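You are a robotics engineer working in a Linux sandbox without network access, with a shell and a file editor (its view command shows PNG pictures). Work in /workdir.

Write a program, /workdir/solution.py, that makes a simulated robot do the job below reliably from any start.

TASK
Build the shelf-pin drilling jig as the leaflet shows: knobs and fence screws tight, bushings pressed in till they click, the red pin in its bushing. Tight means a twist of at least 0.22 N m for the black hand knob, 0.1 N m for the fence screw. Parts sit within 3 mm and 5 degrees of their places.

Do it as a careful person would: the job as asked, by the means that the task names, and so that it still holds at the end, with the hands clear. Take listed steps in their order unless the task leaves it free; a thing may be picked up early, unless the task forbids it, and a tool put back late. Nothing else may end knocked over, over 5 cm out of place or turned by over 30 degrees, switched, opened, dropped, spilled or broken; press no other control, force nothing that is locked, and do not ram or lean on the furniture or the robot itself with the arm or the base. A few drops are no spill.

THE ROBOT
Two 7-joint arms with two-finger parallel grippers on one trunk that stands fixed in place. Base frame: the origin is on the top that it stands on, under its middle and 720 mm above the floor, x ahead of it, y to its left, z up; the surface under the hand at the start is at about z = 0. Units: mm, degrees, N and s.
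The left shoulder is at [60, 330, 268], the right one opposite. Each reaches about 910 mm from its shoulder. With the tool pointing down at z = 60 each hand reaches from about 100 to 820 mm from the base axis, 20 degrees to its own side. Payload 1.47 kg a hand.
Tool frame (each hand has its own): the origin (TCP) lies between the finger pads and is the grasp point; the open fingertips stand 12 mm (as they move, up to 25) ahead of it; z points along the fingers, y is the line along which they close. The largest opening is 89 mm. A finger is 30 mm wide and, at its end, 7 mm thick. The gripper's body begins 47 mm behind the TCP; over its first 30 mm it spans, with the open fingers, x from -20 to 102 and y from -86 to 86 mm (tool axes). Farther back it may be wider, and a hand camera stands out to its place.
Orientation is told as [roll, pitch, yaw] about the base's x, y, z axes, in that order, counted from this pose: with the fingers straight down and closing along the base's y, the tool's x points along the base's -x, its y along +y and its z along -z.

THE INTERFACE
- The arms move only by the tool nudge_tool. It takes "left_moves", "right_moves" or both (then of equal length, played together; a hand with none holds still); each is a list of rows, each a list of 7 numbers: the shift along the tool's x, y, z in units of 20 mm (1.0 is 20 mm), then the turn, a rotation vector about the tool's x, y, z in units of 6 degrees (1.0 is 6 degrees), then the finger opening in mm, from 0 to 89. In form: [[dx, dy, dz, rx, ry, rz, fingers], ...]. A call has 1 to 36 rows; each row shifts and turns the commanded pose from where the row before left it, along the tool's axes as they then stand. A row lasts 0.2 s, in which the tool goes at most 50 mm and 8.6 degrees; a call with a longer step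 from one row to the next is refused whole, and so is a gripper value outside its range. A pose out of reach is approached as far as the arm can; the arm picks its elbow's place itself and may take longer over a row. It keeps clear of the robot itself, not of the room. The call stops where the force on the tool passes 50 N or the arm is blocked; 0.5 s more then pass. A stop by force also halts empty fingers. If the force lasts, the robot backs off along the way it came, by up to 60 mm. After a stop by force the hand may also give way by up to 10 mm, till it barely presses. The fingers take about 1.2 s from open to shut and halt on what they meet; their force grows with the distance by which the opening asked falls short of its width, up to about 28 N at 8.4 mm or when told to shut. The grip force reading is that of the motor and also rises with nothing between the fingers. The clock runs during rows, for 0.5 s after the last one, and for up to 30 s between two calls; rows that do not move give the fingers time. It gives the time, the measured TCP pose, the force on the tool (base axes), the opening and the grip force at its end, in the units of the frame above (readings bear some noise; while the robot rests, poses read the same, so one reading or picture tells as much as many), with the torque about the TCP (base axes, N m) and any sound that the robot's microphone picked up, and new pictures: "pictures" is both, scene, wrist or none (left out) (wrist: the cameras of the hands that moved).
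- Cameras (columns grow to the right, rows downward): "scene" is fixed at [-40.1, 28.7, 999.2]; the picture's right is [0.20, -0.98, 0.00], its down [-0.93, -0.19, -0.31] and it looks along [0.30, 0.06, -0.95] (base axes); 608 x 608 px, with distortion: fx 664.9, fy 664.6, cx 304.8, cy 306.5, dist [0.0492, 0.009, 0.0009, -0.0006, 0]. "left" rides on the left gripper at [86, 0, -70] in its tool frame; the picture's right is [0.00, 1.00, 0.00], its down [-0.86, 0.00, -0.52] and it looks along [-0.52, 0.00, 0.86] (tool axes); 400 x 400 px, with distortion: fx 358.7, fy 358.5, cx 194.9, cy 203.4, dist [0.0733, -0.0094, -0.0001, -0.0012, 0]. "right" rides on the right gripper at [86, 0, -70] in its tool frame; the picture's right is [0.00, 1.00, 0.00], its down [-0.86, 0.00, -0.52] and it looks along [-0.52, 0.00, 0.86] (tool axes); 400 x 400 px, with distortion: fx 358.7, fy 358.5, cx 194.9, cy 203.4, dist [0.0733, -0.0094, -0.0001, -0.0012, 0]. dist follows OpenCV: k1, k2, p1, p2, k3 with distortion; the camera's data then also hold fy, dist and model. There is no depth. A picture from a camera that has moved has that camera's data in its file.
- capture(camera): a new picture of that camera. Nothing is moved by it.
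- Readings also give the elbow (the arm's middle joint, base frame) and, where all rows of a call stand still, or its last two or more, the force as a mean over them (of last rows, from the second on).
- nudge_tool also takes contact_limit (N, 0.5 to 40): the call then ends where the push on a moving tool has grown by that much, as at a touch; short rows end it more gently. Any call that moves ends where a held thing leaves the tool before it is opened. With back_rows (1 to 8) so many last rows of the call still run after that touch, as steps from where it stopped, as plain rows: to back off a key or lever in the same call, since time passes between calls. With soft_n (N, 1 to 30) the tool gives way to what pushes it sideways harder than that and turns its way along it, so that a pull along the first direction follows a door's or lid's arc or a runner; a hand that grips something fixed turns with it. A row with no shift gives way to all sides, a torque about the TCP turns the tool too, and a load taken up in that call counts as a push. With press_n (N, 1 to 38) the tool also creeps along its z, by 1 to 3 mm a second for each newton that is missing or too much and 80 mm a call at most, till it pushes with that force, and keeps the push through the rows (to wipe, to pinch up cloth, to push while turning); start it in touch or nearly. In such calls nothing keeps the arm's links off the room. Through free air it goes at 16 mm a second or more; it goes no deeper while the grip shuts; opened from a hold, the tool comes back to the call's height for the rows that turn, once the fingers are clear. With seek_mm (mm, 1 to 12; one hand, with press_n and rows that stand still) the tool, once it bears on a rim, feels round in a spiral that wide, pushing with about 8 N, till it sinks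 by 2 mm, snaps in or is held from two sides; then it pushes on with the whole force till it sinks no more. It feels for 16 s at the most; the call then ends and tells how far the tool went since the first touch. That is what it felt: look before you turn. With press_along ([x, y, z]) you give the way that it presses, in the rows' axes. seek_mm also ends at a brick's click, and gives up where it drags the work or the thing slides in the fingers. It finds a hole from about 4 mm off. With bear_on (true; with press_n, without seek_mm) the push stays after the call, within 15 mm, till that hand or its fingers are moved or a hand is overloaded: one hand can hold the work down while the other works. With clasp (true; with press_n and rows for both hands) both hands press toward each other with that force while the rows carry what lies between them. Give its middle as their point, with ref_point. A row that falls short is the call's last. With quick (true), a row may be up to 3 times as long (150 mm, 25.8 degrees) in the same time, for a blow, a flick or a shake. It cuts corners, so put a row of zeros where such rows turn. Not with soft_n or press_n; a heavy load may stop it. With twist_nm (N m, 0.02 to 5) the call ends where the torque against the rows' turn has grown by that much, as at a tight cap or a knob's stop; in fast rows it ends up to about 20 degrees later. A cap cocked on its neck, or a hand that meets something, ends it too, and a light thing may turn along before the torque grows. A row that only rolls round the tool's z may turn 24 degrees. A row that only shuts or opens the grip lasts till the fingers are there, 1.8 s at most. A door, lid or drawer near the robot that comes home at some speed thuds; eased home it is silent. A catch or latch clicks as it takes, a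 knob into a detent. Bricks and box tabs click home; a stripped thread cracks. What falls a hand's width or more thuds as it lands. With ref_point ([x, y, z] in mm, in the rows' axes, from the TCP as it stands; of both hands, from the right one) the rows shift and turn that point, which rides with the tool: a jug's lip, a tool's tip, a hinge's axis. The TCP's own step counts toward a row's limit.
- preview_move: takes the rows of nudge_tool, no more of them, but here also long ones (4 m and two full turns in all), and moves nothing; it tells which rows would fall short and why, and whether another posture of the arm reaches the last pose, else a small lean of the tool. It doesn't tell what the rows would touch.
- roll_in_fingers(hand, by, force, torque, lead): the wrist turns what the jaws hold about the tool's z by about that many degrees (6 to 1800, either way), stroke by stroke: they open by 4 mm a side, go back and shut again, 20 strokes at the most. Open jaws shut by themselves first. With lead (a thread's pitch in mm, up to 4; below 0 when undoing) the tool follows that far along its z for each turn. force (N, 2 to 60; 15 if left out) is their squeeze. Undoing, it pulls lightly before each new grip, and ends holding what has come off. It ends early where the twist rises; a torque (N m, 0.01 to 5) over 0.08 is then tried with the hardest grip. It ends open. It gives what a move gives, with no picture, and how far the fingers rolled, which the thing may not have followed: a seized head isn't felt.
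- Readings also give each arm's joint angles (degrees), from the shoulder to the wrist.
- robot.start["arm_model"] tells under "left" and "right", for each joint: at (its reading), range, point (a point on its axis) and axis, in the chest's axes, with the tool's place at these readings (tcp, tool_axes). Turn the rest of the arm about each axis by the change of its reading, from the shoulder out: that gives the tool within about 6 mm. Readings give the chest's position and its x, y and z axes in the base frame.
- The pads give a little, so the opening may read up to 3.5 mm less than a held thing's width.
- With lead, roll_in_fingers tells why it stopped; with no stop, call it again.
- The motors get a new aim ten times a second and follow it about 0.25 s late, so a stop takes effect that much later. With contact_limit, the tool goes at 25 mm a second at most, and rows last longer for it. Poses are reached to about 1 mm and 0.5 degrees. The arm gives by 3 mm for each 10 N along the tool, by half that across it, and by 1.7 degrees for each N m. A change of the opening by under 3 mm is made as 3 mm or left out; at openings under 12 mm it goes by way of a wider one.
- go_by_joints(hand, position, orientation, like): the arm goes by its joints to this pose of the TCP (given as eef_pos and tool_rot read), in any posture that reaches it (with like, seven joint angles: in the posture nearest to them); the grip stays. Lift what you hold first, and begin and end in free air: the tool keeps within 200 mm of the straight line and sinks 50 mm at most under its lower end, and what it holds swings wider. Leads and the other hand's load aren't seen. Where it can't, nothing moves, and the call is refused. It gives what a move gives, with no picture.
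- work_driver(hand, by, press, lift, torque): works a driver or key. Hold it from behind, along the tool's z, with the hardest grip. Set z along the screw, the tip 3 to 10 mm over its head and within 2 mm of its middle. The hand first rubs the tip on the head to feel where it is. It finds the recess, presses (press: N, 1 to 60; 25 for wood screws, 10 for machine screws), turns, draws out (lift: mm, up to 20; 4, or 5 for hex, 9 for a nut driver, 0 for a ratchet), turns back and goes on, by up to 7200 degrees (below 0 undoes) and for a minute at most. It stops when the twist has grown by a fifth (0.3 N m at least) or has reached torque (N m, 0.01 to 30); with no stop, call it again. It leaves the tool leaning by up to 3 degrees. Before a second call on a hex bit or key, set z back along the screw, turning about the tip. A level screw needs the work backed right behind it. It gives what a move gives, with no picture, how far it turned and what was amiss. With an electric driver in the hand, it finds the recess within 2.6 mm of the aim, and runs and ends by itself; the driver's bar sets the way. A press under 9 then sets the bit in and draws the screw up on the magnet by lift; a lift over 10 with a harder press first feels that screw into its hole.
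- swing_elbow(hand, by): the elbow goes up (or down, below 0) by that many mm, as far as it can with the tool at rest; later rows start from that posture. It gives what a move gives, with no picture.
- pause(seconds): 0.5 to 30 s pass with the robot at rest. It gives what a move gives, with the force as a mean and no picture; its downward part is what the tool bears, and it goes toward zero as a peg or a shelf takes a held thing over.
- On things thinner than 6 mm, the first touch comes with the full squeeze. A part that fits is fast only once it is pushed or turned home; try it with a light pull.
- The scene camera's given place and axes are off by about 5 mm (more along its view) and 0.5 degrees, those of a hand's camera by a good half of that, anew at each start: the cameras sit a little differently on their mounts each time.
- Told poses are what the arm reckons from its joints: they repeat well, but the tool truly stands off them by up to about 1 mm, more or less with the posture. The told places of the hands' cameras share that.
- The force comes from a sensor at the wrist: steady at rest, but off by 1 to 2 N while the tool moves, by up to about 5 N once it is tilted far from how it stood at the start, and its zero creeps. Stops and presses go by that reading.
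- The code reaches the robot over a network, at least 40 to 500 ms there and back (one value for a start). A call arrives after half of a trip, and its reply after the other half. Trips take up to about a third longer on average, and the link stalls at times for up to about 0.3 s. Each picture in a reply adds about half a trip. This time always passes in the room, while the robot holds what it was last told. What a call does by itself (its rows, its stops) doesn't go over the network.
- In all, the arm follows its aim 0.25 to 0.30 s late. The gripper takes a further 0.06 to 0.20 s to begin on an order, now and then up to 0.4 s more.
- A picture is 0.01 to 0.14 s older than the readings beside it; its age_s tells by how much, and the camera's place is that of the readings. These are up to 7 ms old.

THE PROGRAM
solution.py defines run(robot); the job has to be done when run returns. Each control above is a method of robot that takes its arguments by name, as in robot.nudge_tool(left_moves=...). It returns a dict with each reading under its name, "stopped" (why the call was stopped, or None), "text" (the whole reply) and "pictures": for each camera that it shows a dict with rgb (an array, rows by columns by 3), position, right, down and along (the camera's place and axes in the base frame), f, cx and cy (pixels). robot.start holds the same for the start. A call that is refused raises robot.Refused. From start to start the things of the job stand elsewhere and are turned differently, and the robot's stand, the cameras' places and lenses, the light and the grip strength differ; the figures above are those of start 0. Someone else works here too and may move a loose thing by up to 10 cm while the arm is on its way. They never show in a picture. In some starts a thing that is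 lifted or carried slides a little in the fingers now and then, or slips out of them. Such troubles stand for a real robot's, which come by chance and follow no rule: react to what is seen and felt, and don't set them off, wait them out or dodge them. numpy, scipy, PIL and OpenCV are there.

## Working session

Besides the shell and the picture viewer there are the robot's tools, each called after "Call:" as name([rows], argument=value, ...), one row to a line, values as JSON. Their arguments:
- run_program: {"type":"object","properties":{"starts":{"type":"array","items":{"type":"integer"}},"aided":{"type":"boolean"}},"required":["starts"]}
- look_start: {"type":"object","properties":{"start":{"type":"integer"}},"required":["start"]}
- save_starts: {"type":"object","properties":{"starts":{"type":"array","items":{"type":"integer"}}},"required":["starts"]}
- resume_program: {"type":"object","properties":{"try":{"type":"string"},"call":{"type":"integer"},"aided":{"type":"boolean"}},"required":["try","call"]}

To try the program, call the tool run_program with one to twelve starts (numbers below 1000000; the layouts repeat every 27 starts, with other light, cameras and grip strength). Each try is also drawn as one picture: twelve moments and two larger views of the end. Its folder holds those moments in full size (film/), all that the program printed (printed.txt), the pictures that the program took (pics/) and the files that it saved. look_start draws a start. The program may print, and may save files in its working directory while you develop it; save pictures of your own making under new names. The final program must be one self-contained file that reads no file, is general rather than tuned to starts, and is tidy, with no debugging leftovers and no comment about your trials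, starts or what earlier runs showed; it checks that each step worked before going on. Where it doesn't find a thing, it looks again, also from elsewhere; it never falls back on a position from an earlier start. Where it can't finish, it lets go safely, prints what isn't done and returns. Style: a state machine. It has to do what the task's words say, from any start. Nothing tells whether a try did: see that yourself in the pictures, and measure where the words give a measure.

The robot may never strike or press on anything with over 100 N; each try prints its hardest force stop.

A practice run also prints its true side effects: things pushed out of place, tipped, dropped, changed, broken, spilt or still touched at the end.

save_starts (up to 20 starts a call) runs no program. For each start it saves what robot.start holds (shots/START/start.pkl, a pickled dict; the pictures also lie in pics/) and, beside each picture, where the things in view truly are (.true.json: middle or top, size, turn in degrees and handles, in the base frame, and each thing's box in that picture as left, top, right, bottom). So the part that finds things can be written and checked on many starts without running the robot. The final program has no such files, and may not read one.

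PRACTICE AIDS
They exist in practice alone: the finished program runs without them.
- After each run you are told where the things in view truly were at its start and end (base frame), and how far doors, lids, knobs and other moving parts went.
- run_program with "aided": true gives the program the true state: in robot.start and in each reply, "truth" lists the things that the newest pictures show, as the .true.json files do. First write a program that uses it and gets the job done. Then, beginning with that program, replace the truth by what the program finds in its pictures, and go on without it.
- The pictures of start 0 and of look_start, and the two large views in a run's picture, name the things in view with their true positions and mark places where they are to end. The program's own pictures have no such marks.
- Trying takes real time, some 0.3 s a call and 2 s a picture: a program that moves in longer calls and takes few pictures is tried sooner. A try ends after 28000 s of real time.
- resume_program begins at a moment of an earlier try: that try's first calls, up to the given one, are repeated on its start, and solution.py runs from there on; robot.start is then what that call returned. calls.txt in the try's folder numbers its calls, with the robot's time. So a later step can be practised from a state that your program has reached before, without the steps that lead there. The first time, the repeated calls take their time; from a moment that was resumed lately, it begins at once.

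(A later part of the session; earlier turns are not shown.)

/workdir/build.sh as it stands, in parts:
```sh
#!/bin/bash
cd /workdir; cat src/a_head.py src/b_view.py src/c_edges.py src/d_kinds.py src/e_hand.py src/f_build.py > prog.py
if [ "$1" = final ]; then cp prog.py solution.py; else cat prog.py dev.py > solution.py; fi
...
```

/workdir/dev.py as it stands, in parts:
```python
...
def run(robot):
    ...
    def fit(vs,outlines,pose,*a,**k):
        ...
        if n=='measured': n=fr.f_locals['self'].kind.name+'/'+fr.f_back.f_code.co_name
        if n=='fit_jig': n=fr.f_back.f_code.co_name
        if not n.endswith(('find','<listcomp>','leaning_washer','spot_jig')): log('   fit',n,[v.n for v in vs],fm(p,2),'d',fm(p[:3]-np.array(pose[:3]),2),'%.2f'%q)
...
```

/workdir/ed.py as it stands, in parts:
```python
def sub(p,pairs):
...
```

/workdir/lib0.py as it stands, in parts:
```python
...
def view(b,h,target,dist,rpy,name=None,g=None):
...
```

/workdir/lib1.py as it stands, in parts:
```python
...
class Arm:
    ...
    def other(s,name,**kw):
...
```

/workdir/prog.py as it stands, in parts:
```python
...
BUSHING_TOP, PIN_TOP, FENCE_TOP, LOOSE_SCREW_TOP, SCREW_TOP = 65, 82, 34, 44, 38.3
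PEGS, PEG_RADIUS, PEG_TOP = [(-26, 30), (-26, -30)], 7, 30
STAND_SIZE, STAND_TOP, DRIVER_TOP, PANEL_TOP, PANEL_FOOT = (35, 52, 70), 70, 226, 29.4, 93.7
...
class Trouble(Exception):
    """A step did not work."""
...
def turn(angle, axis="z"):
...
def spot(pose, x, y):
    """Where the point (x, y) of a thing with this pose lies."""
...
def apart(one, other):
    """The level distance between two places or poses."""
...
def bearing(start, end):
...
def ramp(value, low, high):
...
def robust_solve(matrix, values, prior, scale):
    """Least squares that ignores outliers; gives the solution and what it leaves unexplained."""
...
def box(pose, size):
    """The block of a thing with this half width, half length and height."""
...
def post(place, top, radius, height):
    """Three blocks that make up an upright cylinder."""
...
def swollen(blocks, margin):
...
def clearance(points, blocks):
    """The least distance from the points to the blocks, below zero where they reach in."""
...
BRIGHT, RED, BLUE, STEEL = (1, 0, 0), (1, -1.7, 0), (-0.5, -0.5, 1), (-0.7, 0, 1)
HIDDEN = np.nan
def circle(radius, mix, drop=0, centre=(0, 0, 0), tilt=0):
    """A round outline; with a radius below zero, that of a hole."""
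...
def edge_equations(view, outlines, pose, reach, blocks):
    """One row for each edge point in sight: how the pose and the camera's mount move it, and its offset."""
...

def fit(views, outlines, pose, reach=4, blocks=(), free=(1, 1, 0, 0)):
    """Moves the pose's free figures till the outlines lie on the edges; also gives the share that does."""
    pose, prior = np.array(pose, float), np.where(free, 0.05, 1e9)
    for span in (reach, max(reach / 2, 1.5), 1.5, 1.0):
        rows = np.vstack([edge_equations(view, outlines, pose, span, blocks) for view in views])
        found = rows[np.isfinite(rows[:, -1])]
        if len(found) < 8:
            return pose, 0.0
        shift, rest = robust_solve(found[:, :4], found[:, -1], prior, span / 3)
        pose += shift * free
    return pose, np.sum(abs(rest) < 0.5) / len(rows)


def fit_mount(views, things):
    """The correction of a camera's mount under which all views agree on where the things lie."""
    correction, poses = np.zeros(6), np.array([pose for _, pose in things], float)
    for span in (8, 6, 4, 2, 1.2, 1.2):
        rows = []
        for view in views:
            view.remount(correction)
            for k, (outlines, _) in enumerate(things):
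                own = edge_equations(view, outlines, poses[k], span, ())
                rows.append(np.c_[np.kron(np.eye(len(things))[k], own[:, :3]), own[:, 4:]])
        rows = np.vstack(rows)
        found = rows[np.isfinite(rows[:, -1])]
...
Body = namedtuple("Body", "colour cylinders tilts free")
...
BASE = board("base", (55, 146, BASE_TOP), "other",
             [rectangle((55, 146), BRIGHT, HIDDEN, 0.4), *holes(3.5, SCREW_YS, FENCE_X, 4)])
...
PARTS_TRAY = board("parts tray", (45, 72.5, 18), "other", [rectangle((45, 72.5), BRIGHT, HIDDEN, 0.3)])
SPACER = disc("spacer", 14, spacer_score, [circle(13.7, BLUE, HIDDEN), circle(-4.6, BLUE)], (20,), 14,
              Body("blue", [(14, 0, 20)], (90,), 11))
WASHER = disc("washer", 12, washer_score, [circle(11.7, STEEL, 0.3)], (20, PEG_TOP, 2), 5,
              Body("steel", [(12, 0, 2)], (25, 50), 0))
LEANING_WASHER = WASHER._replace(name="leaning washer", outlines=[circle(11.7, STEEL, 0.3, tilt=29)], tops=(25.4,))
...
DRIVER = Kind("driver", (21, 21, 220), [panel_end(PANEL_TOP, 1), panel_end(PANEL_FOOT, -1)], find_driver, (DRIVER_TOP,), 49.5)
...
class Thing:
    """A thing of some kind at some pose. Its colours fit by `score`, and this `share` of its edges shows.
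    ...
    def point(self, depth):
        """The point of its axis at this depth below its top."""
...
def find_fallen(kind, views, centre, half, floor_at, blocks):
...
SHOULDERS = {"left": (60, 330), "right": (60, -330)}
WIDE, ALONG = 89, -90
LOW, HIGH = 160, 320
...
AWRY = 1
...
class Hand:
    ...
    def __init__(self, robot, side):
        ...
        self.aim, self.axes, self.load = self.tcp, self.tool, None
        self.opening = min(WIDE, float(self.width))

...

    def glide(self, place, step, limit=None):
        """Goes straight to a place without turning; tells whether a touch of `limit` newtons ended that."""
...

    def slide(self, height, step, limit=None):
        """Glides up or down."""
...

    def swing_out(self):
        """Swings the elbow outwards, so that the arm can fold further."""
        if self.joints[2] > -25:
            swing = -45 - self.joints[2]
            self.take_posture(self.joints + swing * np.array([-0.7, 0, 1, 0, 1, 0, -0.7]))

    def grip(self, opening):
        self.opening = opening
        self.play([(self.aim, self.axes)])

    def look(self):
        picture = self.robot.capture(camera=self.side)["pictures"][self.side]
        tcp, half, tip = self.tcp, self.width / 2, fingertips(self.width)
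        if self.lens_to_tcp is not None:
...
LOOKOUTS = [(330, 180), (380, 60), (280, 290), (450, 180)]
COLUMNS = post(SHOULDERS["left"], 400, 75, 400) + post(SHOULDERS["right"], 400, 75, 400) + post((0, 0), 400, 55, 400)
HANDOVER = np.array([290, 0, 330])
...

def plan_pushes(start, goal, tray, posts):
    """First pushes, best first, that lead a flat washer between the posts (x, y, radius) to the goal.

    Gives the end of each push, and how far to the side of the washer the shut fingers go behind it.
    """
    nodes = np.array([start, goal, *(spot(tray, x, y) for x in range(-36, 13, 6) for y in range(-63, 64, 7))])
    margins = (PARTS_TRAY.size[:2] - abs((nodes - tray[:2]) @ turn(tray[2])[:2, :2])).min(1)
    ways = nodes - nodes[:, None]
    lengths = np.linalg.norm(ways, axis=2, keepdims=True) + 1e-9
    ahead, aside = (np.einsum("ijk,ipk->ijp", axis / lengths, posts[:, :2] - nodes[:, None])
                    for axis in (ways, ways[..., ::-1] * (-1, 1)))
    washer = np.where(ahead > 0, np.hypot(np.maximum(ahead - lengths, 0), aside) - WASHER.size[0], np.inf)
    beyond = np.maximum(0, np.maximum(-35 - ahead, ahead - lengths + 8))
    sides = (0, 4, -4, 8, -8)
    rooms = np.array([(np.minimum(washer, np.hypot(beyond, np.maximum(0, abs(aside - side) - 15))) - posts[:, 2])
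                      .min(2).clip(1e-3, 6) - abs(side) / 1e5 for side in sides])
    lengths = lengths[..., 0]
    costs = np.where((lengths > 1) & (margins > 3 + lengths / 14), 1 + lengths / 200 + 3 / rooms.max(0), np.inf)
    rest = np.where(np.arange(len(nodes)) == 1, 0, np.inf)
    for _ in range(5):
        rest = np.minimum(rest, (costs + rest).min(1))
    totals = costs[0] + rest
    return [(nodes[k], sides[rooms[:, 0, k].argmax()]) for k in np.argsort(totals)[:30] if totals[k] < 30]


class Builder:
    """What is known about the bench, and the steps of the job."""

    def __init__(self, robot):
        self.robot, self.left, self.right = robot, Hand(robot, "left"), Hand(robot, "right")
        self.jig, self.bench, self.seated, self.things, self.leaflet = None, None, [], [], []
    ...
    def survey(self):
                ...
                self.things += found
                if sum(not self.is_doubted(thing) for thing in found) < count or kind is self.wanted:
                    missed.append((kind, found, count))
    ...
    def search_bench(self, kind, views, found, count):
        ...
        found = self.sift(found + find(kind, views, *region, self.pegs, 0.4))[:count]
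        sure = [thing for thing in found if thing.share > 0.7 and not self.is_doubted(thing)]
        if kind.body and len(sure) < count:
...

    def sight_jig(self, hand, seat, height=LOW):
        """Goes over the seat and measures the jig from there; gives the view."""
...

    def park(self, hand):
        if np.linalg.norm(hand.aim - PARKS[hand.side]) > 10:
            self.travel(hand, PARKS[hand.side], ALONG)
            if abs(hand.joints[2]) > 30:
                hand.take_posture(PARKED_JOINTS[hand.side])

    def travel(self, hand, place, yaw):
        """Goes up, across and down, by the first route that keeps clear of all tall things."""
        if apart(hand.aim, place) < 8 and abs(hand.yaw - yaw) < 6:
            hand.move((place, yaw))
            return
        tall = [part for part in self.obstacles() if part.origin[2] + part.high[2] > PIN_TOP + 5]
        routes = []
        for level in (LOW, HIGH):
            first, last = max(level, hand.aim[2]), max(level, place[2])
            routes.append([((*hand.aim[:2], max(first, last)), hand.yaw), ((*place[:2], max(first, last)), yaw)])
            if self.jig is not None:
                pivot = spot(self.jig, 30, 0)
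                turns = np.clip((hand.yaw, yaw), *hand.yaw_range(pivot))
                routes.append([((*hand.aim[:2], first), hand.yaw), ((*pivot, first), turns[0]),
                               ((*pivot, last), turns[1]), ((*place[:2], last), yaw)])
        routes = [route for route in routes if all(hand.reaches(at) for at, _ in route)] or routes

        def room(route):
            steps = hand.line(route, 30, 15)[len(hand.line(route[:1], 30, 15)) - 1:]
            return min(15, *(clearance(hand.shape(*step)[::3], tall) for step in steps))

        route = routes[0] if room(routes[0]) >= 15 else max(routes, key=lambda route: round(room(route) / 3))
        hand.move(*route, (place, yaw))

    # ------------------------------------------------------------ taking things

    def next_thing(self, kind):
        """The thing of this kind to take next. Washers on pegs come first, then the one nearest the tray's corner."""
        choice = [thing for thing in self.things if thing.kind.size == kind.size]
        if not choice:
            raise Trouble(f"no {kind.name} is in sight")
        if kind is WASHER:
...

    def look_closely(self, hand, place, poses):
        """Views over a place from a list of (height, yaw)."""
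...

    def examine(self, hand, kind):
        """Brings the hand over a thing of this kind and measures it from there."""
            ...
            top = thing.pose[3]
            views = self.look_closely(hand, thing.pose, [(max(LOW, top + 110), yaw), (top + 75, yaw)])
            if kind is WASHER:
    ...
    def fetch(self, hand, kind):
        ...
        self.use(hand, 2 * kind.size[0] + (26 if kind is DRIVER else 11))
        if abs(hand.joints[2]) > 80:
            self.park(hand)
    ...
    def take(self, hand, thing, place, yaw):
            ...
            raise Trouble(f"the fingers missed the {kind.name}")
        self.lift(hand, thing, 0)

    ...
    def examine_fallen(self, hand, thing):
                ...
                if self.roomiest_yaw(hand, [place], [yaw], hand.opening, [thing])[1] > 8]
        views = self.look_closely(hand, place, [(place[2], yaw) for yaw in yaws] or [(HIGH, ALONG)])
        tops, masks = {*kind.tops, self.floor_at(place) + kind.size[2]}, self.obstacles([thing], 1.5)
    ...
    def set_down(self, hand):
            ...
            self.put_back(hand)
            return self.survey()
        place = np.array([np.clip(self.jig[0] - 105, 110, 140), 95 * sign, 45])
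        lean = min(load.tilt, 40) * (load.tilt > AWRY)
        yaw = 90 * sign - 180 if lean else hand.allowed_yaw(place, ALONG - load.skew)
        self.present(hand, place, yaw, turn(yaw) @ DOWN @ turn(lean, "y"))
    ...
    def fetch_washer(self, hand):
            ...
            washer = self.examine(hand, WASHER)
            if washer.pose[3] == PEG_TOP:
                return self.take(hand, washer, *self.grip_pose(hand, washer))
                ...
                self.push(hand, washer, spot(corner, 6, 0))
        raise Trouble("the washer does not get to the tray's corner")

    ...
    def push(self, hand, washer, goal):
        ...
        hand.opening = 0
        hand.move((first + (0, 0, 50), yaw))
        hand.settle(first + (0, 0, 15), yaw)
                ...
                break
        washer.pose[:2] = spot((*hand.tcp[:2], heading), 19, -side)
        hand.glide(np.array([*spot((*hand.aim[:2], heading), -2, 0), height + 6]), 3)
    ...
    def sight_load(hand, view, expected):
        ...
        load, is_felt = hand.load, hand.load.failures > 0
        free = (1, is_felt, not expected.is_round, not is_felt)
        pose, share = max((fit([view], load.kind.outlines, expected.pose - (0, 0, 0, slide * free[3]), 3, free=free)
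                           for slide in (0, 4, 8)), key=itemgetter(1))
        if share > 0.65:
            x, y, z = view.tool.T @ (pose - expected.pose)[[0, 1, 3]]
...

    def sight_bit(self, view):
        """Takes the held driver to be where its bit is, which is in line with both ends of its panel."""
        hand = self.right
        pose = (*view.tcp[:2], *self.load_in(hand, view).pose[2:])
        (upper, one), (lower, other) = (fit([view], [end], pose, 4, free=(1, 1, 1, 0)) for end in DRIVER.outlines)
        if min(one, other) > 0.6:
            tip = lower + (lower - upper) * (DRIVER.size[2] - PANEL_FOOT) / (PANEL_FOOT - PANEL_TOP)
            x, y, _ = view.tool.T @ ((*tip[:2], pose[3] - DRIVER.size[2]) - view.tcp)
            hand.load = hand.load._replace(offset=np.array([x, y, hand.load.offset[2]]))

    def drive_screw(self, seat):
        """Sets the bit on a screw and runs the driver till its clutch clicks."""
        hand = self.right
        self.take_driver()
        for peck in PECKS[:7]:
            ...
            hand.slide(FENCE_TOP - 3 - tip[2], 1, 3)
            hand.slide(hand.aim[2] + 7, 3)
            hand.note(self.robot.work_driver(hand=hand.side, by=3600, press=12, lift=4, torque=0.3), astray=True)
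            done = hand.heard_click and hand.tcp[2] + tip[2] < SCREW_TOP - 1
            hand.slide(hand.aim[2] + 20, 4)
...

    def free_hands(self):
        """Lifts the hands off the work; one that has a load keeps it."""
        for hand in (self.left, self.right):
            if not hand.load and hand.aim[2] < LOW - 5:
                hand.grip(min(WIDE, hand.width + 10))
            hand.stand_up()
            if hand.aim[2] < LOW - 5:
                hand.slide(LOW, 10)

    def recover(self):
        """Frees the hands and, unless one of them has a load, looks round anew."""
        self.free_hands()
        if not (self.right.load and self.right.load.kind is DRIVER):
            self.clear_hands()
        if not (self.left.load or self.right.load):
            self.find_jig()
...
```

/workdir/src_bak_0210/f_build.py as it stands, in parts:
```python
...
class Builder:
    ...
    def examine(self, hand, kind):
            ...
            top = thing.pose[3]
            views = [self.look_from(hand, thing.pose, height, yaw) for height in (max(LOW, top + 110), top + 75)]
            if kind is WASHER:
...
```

```bash
cd /workdir && python - <<'E'
from ed import sub
sub('c_edges.py',[(("def fit(views","def fit_mount"),'''def fit(views, outlines, pose, reach=4, blocks=(), free=(1, 1, 0, 0)):
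    """Moves the pose till the outlines lie on the edges; also gives the share that does.

    It may be free to move across the first view, along it, in its heading and in its height.
    """
    pose, ways = np.array(pose, float), np.eye(4)
    ways[:2, :2] = views[0].tool[:2, 1::-1]
    for span in (reach, max(reach / 2, 1.5), 1.5, 1.0):
        rows = np.vstack([edge_equations(view, outlines, pose, span, blocks) for view in views])
        found = rows[np.isfinite(rows[:, -1])]
        if len(found) < 8:
            return pose, 0.0
        shift, rest = robust_solve(found[:, :4] @ (ways * free), found[:, -1], np.full(4, 0.05), span / 3)
        pose += ways @ shift
    return pose, np.sum(abs(rest) < 0.5) / len(rows)


def fit_held(view, outlines, pose, free):
    """Fits a held thing, which may have slid down in the fingers."""
    slides = (0, 4, 8) if free[3] else (0,)
    return max((fit([view], outlines, pose - (0, 0, 0, slide), 3, free=free) for slide in slides), key=itemgetter(1))


''')])
sub('d_kinds.py',[('[circle(13.7, BLUE, HIDDEN), circle(-4.6, BLUE)], (20,), 14,\n              Body(','[circle(13.7, BLUE, HIDDEN, (0, 0, -0.8)), circle(-4.6, BLUE, 0, (0, 0, -0.8))],\n              (20,), 14, Body(')])
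sub('e_hand.py',[
(('    def glide(','    def slide('),'''    def glide(self, place, step, limit=None, **options):
        """Goes straight to a place without turning; tells whether a touch of `limit` newtons ended that."""
        places = np.linspace(self.aim, place, int(np.linalg.norm(place - self.aim) / step) + 2)[1:]
        return self.follow([(place, self.axes) for place in places], **({"contact_limit": limit} if limit else {}), **options)

'''),
(('    def swing_out(','    def grip('),'''    def swing_out(self):
        """Swings the elbow outwards, so that the arm can fold further."""
        if self.joints[2] > -25:
            self.is_swung = True
            self.take_posture(self.joints + (-45 - self.joints[2]) * np.array([-0.7, 0, 1, 0, 1, 0, -0.7]))

    def unwind(self):
        """Gives the parked arm its usual posture again."""
        self.is_swung = False
        if abs(self.joints - PARKED_JOINTS[self.side]).max() > 30:
            self.take_posture(PARKED_JOINTS[self.side])

'''),
("self.opening = min(WIDE, float(self.width))","self.opening, self.is_swung = min(WIDE, float(self.width)), False"),
])
sub('f_build.py',[
('COLUMNS = post(SHOULDERS["left"], 400, 75, 400) + post(SHOULDERS["right"], 400, 75, 400) + post((0, 0), 400, 55, 400)',
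 'COLUMNS = post(SHOULDERS["left"], 600, 75, 600) + post(SHOULDERS["right"], 600, 75, 600) + post((0, 0), 600, 55, 600)'),
(('def plan_pushes','class Builder'),'''def plan_pushes(start, goal, tray, posts):
    """First pushes, best first, that lead a flat washer between the posts (x, y, radius) to the goal.

    Gives the end of each push, and how far to the side of the washer the shut fingers go behind it.
    A push is better if the fingers can rest on the tray from its start.
    """
    def margin(points):
        return (PARTS_TRAY.size[:2] - abs((points - tray[:2]) @ turn(tray[2])[:2, :2])).min(-1)

    nodes = np.array([start, goal, *(spot(tray, x, y) for x in range(-36, 13, 6) for y in range(-63, 64, 7))])
    lengths = np.linalg.norm(nodes - nodes[:, None], axis=2, keepdims=True) + 1e-9
    ways = (nodes - nodes[:, None]) / lengths
    lefts = ways[..., ::-1] * (-1, 1)
    ahead, aside = (np.einsum("ijk,ipk->ijp", axis, posts[:, :2] - nodes[:, None]) for axis in (ways, lefts))
    washer = np.where(ahead > 0, np.hypot(np.maximum(ahead - lengths, 0), aside) - WASHER.size[0], np.inf)
    beyond = np.maximum(0, np.maximum(-35 - ahead, ahead - lengths + 8))
    sides, costs = (0, 4, -4, 8, -8), []
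    for side in sides:
        room = (np.minimum(washer, np.hypot(beyond, np.maximum(0, abs(aside - side) - 15))) - posts[:, 2]).min(2)
        overlap = np.max([margin(nodes[:, None] - 16 * ways + (side + edge) * lefts) for edge in (-13, 13)], 0)
        costs.append(1 + lengths[..., 0] / 200 + 3 / room.clip(1e-3, 6) + 4 * ramp(overlap, 5, 1) + abs(side) / 100)
    best = np.where((lengths[..., 0] > 1) & (margin(nodes) > 3 + lengths[..., 0] / 14), np.min(costs, 0), np.inf)
    rest = np.where(np.arange(len(nodes)) == 1, 0, np.inf)
    for _ in range(5):
        rest = np.minimum(rest, (best + rest).min(1))
    totals = best[0] + rest
    return [(nodes[k], sides[np.argmin(costs, 0)[0, k]]) for k in np.argsort(totals)[:30] if totals[k] < 30]


'''),
("""                if sum(not self.is_doubted(thing) for thing in found) < count or kind is self.wanted:""",
 """                if sum(not self.doubts(thing) for thing in found) < count or kind is self.wanted:"""),
(('        sure = [thing for thing in found if thing.share','    def sight_jig'),'''        sure = [thing for thing in found if thing.share > 0.7 and not self.doubts(thing)]
        if kind.body and len(sure) < count:
            masks = self.obstacles(margin=4) + swollen([part for thing in sure for part in thing.blocks], 3)
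            found = self.sift(found + find_fallen(kind, views, *region, self.floor_at, masks))
        self.things += found[:count]

    def sift(self, things):
        """The things, best first, without those that would reach into something or into a better one."""
        solids = [box(other.pose, other.kind.size) for other in (Thing(BASE, self.jig), *self.things) if not other.is_round]
        solids += self.jig_blocks(self.jig) + COLUMNS + swollen(self.leaflet, 20)
        pegs = [block for peg in self.pegs for block in post(peg, 40, PEG_RADIUS, 40)]
        kept = []
        for thing in sorted(things, key=self.merit, reverse=True):
            room = clearance(thing.point(1)[None], solids + pegs * (thing.kind.size != WASHER.size))
            rivals = kept + [other for other in self.things if other.is_round and self.merit(other) > self.merit(thing)]
            if room >= (0 if thing.is_round else 5) and all(apart(thing.middle, other.middle) > 16 for other in rivals):
                kept.append(thing)
        return kept

    def doubts(self, thing):
        """How often something like this thing has turned out not to be there."""
        return sum(apart(thing.middle, other.middle) < 6 and (thing.tilt > 0) == (other.tilt > 0) for other in self.doubted)

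    def merit(self, thing):
        return thing.share * thing.score - 0.25 * self.doubts(thing)

'''),
(('    def park(','    # ------------------------------------------------------------ taking things'),'''    def park(self, hand):
        if np.linalg.norm(hand.aim - PARKS[hand.side]) > 10:
            self.travel(hand, PARKS[hand.side], ALONG)
            hand.unwind()

    def travel(self, hand, place, yaw):
        """Goes up, across and down; close to its own shoulder, the arm swings its elbow out before it goes down."""
        route = self.plan_route(hand, place, yaw)
        if route and place[2] < LOW + 50 and apart(place, SHOULDERS[hand.side]) < 218:
            hand.move(*route)
            hand.swing_out()
            route = []
        hand.move(*route, (place, yaw))

    def plan_route(self, hand, place, yaw):
        """The first route, up and across to over a place, that keeps clear of all tall things."""
        if apart(hand.aim, place) < 8 and abs(hand.yaw - yaw) < 6:
            return []
        tall = [part for part in self.obstacles() if part.origin[2] + part.high[2] > PIN_TOP + 5]
        routes = []
        for level in (LOW, HIGH):
            first, last = max(level, hand.aim[2]), max(level, place[2])
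            routes.append([((*hand.aim[:2], max(first, last)), hand.yaw), ((*place[:2], max(first, last)), yaw)])
            if self.jig is not None:
                pivot = spot(self.jig, 30, 0)
                turns = np.clip((hand.yaw, yaw), *hand.yaw_range(pivot))
                routes.append([((*hand.aim[:2], first), hand.yaw), ((*pivot, first), turns[0]),
                               ((*pivot, last), turns[1]), ((*place[:2], last), yaw)])
        routes = [route for route in routes if all(hand.reaches(at) for at, _ in route)] or routes

        def room(route):
            steps = hand.line(route, 30, 15)[len(hand.line(route[:1], 30, 15)) - 1:]
            return min(15, *(clearance(hand.shape(*step)[::3], tall) for step in steps))

        return routes[0] if room(routes[0]) >= 15 else max(routes, key=lambda route: round(room(route) / 3))

'''),
(('    def look_closely(','    def examine('),''),
('views = self.look_closely(hand, thing.pose, [(max(LOW, top + 110), yaw), (top + 75, yaw)])',
 'views = [self.look_from(hand, thing.pose, height, yaw) for height in (max(LOW, top + 110), top + 75)]'),
('views = self.look_closely(hand, place, [(place[2], yaw) for yaw in yaws] or [(HIGH, ALONG)])',
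 'views = [self.look_from(hand, place, place[2], yaw) for yaw in yaws] or [self.look_from(hand, place, HIGH)]'),
('        if abs(hand.joints[2]) > 80:','        if hand.is_swung or abs(hand.joints[2]) > 80:'),
('        self.lift(hand, thing, 0)','        self.lift(hand, thing, AWRY * (kind is LEANING_WASHER or thing.tilt > 0))'),
("""            return self.survey()
""","""            return self.survey()
        if load.kind.size == WASHER.size:
            return self.lay_flat(hand, spot(self.corner(self.right), 18, 0))
"""),
(('            if washer.pose[3] == PEG_TOP:','        raise Trouble("the washer does not get'),'''            if washer.pose[3] == PEG_TOP or washer.kind is LEANING_WASHER or washer.tilt:
                return self.take(hand, washer, *self.grip_pose(hand, washer))
            corner = self.corner(hand)
            inward, aside = turn(corner[2])[:2, :2].T @ (washer.pose[:2] - corner[:2])
            if inward < 7.5 and abs(aside) < 4:
                return self.take(hand, washer, *self.corner_grip(hand, corner)[:2])
            self.push(hand, washer, spot(corner, 6, 0))
'''),
(('        hand.move((first + (0, 0, 50), yaw))','        washer.pose[:2] = spot('),'''        self.travel(hand, first + (0, 0, 50), yaw)
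        hand.settle(first + (0, 0, 15), yaw)
        hand.slide(height - 3, 1, 2)
        if hand.tcp[2] > height + 0.7:
            raise Trouble("the fingers do not get behind the washer")
        if hand.tcp[2] > height - 1.8:
            hand.glide(hand.aim + (*(last - hand.tcp)[:2], 0), 3, 22, press_n=3)
        else:
            hand.settle(first, yaw)
            hand.glide(hand.aim + 12 * turn(heading)[:, 0], 2, 8)
'''),
(('''        free = (1, is_felt, not expected.is_round, not is_felt)''','        if share > 0.65:'),'''        pose, share = fit_held(view, load.kind.outlines, expected.pose, (1, is_felt, not expected.is_round, not is_felt))
'''),
(('    def sight_bit(','    def drive_screw('),'''    def sight_bit(self, view):
        """Takes the held driver to be where its bit is, which is in line with both ends of its panel."""
        hand, length = self.right, DRIVER.size[2]
        pose = np.array([*view.tcp[:2], *self.load_in(hand, view).pose[2:]])
        slid, share = fit_held(view, DRIVER.outlines[:1], pose, (1, 0, 1, 1))
        if share > 0.6 and slid[3] < pose[3] - 2:
            pose[3] = slid[3]
        (upper, one), (lower, other) = (fit([view], [end], pose, 4, free=(1, 1, 1, 0)) for end in DRIVER.outlines)
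        if min(one, other) > 0.6:
            tip = lower + (lower - upper) * (length - PANEL_FOOT) / (PANEL_FOOT - PANEL_TOP)
            offset = view.tool.T @ ((*tip[:2], pose[3] - length) - view.tcp) - (0, 0, length)
            hand.load = hand.load._replace(offset=offset)

'''),
("""            hand.slide(hand.aim[2] + 7, 3)
""","""            touch = hand.tcp[2]
            hand.slide(hand.aim[2] + 7, 3)
"""),
("done = hand.heard_click and hand.tcp[2] + tip[2] < SCREW_TOP - 1","done = hand.heard_click and hand.tcp[2] < max(SCREW_TOP - 1 - tip[2], touch - 4.5)"),
(('    def free_hands(','    def recover('),'''    def free_hands(self):
        """Lifts the hands off the work, the higher one first; one that has a load keeps it."""
        for hand in sorted((self.left, self.right), key=lambda hand: -hand.aim[2]):
            if not hand.load and hand.aim[2] < LOW - 5:
                hand.grip(min(WIDE, hand.width + 10))
            hand.stand_up()
            if hand.aim[2] < LOW - 5:
                hand.slide(LOW, 10)
            if not (hand.load and hand.load.kind is DRIVER):
                self.park(hand)

'''),
("""        if not (self.right.load and self.right.load.kind is DRIVER):
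            self.clear_hands()
""",""),
])
E
sed -i "s/if n=='fit_jig': n=fr.f_back.f_code.co_name/if n=='fit_jig': n=fr.f_back.f_code.co_name\n        if n=='<genexpr>': n='held'/" dev.py
./build.sh; cat > t36.py <<'E'
import pickle,numpy as np,t12,prog
from prog import *
np.set_printoptions(precision=2,suppress=True)
class H: pass
for run,ns in (('038_start181',(97,98,99)),('038_start172',(91,92,93))):
    for n in ns:
        v=t12.load(run,n); b=Builder.__new__(Builder); b.right=H(); L=v.meta['load']
        b.right.load=Load(DRIVER,42,np.array([0,0,L[1][2]]),L[2],0,0); b.sight_bit(v); print(run,n,L[1],b.right.load.offset)
# the planner, from all flat places
import json,glob
tray=np.array([280,-195,0,18.]); P=[(254,-165,7),(254,-225,7),(306,-145,5.4),(306,-195,5.4),(306,-245,9)]
corner=(235,-267.5,45); goal=spot(corner,6,0); seen=set()
for s in range(27):
    for f in glob.glob(f'shots/{s}/pics/*.true.json'):
        d=json.load(open(f)); d=d if isinstance(d,list) else d.get('things',d)
        for t in d:
            if 'washer' in t['name'] and t['centre'][2]<21 and (s,*t['centre']) not in seen:
                seen.add((s,*t['centre'])); p=np.array(t['centre'][:2]); out=[]
                for _ in range(8):
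                    if apart(p,goal)<1: break
                    R=plan_pushes(p,goal,tray,np.array(P))
                    if not R: out.append('NONE'); break
                    e,side=R[0]; h=bearing(p,e); ov=max((np.array([45,72.5])-abs(spot((*p,h),-16,side+k)-tray[:2])).min() for k in(-13,13))
                    out.append('(%.0f %.0f s%d o%.0f)'%(*e,side,ov)); p=e
                print(s,t['centre'][:2],*out)
E
python t36.py
```

```text
038_start181 97 [  0.28  -0.   -24.4 ] [  0.27   0.21 -18.93]
038_start181 98 [  0.28  -0.   -24.4 ] [  0.37   0.05 -18.6 ]
038_start181 99 [  0.28  -0.   -24.4 ] [ -0.7   -0.99 -18.65]
038_start172 91 [ -0.66  -0.   -24.6 ] [ -0.43   0.75 -24.6 ]
038_start172 92 [ -0.43   0.75 -24.6 ] [  0.02   0.7  -24.6 ]
038_start172 93 [  0.02   0.7  -24.6 ] [ -0.08   0.61 -24.6 ]
1 [247.0, -185.0] (280 -209 s-4 o4) (274 -258 s0 o34) (244 -251 s8 o11) (250 -258 s-4 o5) (239 -263 s0 o24)
5 [268.0, -183.0] (280 -181 s-8 o21) (280 -230 s0 o32) (256 -258 s4 o41) (250 -258 s0 o22) (239 -263 s0 o24)
6 [251.0, -244.0] (244 -244 s8 o28) (250 -258 s-8 o7) (239 -263 s0 o24)
7 [250.0, -205.0] (280 -188 s4 o6) (274 -258 s4 o37) (244 -251 s8 o11) (250 -258 s-4 o5) (239 -263 s0 o24)
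13 [248.0, -184.0] (262 -202 s-8 o7) (280 -209 s4 o18) (274 -258 s0 o34) (244 -251 s8 o11) (250 -258 s-4 o5) (239 -263 s0 o24)
14 [267.0, -185.0] (280 -181 s-4 o22) (280 -230 s0 o32) (256 -258 s4 o41) (250 -258 s0 o22) (239 -263 s0 o24)
15 [259.0, -184.0] (280 -188 s-8 o9) (274 -258 s4 o37) (244 -251 s8 o11) (250 -258 s-4 o5) (239 -263 s0 o24)
19 [272.0, -170.0] (280 -230 s8 o30) (256 -258 s4 o41) (250 -258 s0 o22) (239 -263 s0 o24)
20 [272.0, -206.0] (280 -230 s4 o42) (256 -258 s4 o41) (250 -258 s0 o22) (239 -263 s0 o24)
23 [248.0, -186.0] (280 -209 s-4 o5) (274 -258 s0 o34) (244 -251 s8 o11) (250 -258 s-4 o5) (239 -263 s0 o24)
24 [260.0, -143.0] (280 -146 s8 o8) (280 -230 s0 o8) (256 -258 s4 o41) (250 -258 s0 o22) (239 -263 s0 o24)
25 [265.0, -181.0] (280 -174 s-8 o24) (280 -230 s0 o32) (256 -258 s4 o41) (250 -258 s0 o22) (239 -263 s0 o24)
26 [271.0, -185.0] (280 -181 s-4 o28) (280 -230 s0 o32) (256 -258 s4 o41) (250 -258 s0 o22) (239 -263 s0 o24)
```

```bash
cd /workdir && ls && wc -l src/*.py && cat build.sh && ./build.sh
```

```text
build.sh
cal1.pkl
camlib.py
corpus.py
corpus1.pkl
cview.py
dbg.py
dev.py
drop.txt
e1.py
e2.py
e3.py
e4.py
e5.py
e6.py
ed.py
exp1.py
kin.py
last.sh
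lg.sh
lib0.py
lib1.py
m1.png
m2.png
mont.py
montr.py
pic.sh
pics
prog.py
rec.sh
res.py
runs
shots
solution.py
src
src_bak_0210
start0
survey.py
t1.py
t10.py
t11.py
t12.py
t13.py
t14.py
t15.py
t16.py
t2.py
t20.py
t21.py
t22.py
t23.py
t24.py
t25.py
t26.py
t27.py
t28.py
t29.py
t3.py
t30.py
t31.py
t32.py
t33.py
t34.py
t35.py
t36.py
t4.py
t5.py
t6.py
t7.py
t8.py
t9.py
tr.sh
vis.py
x1.py
x2.py
  111 src/a_head.py
  222 src/b_view.py
  109 src/c_edges.py
  178 src/d_kinds.py
  245 src/e_hand.py
  914 src/f_build.py
 1779 total
#!/bin/bash
cd /workdir; cat src/a_head.py src/b_view.py src/c_edges.py src/d_kinds.py src/e_hand.py src/f_build.py > prog.py
if [ "$1" = final ]; then cp prog.py solution.py; else cat prog.py dev.py > solution.py; fi
python -m pyflakes prog.py 2>/dev/null; python -c "import prog"
```

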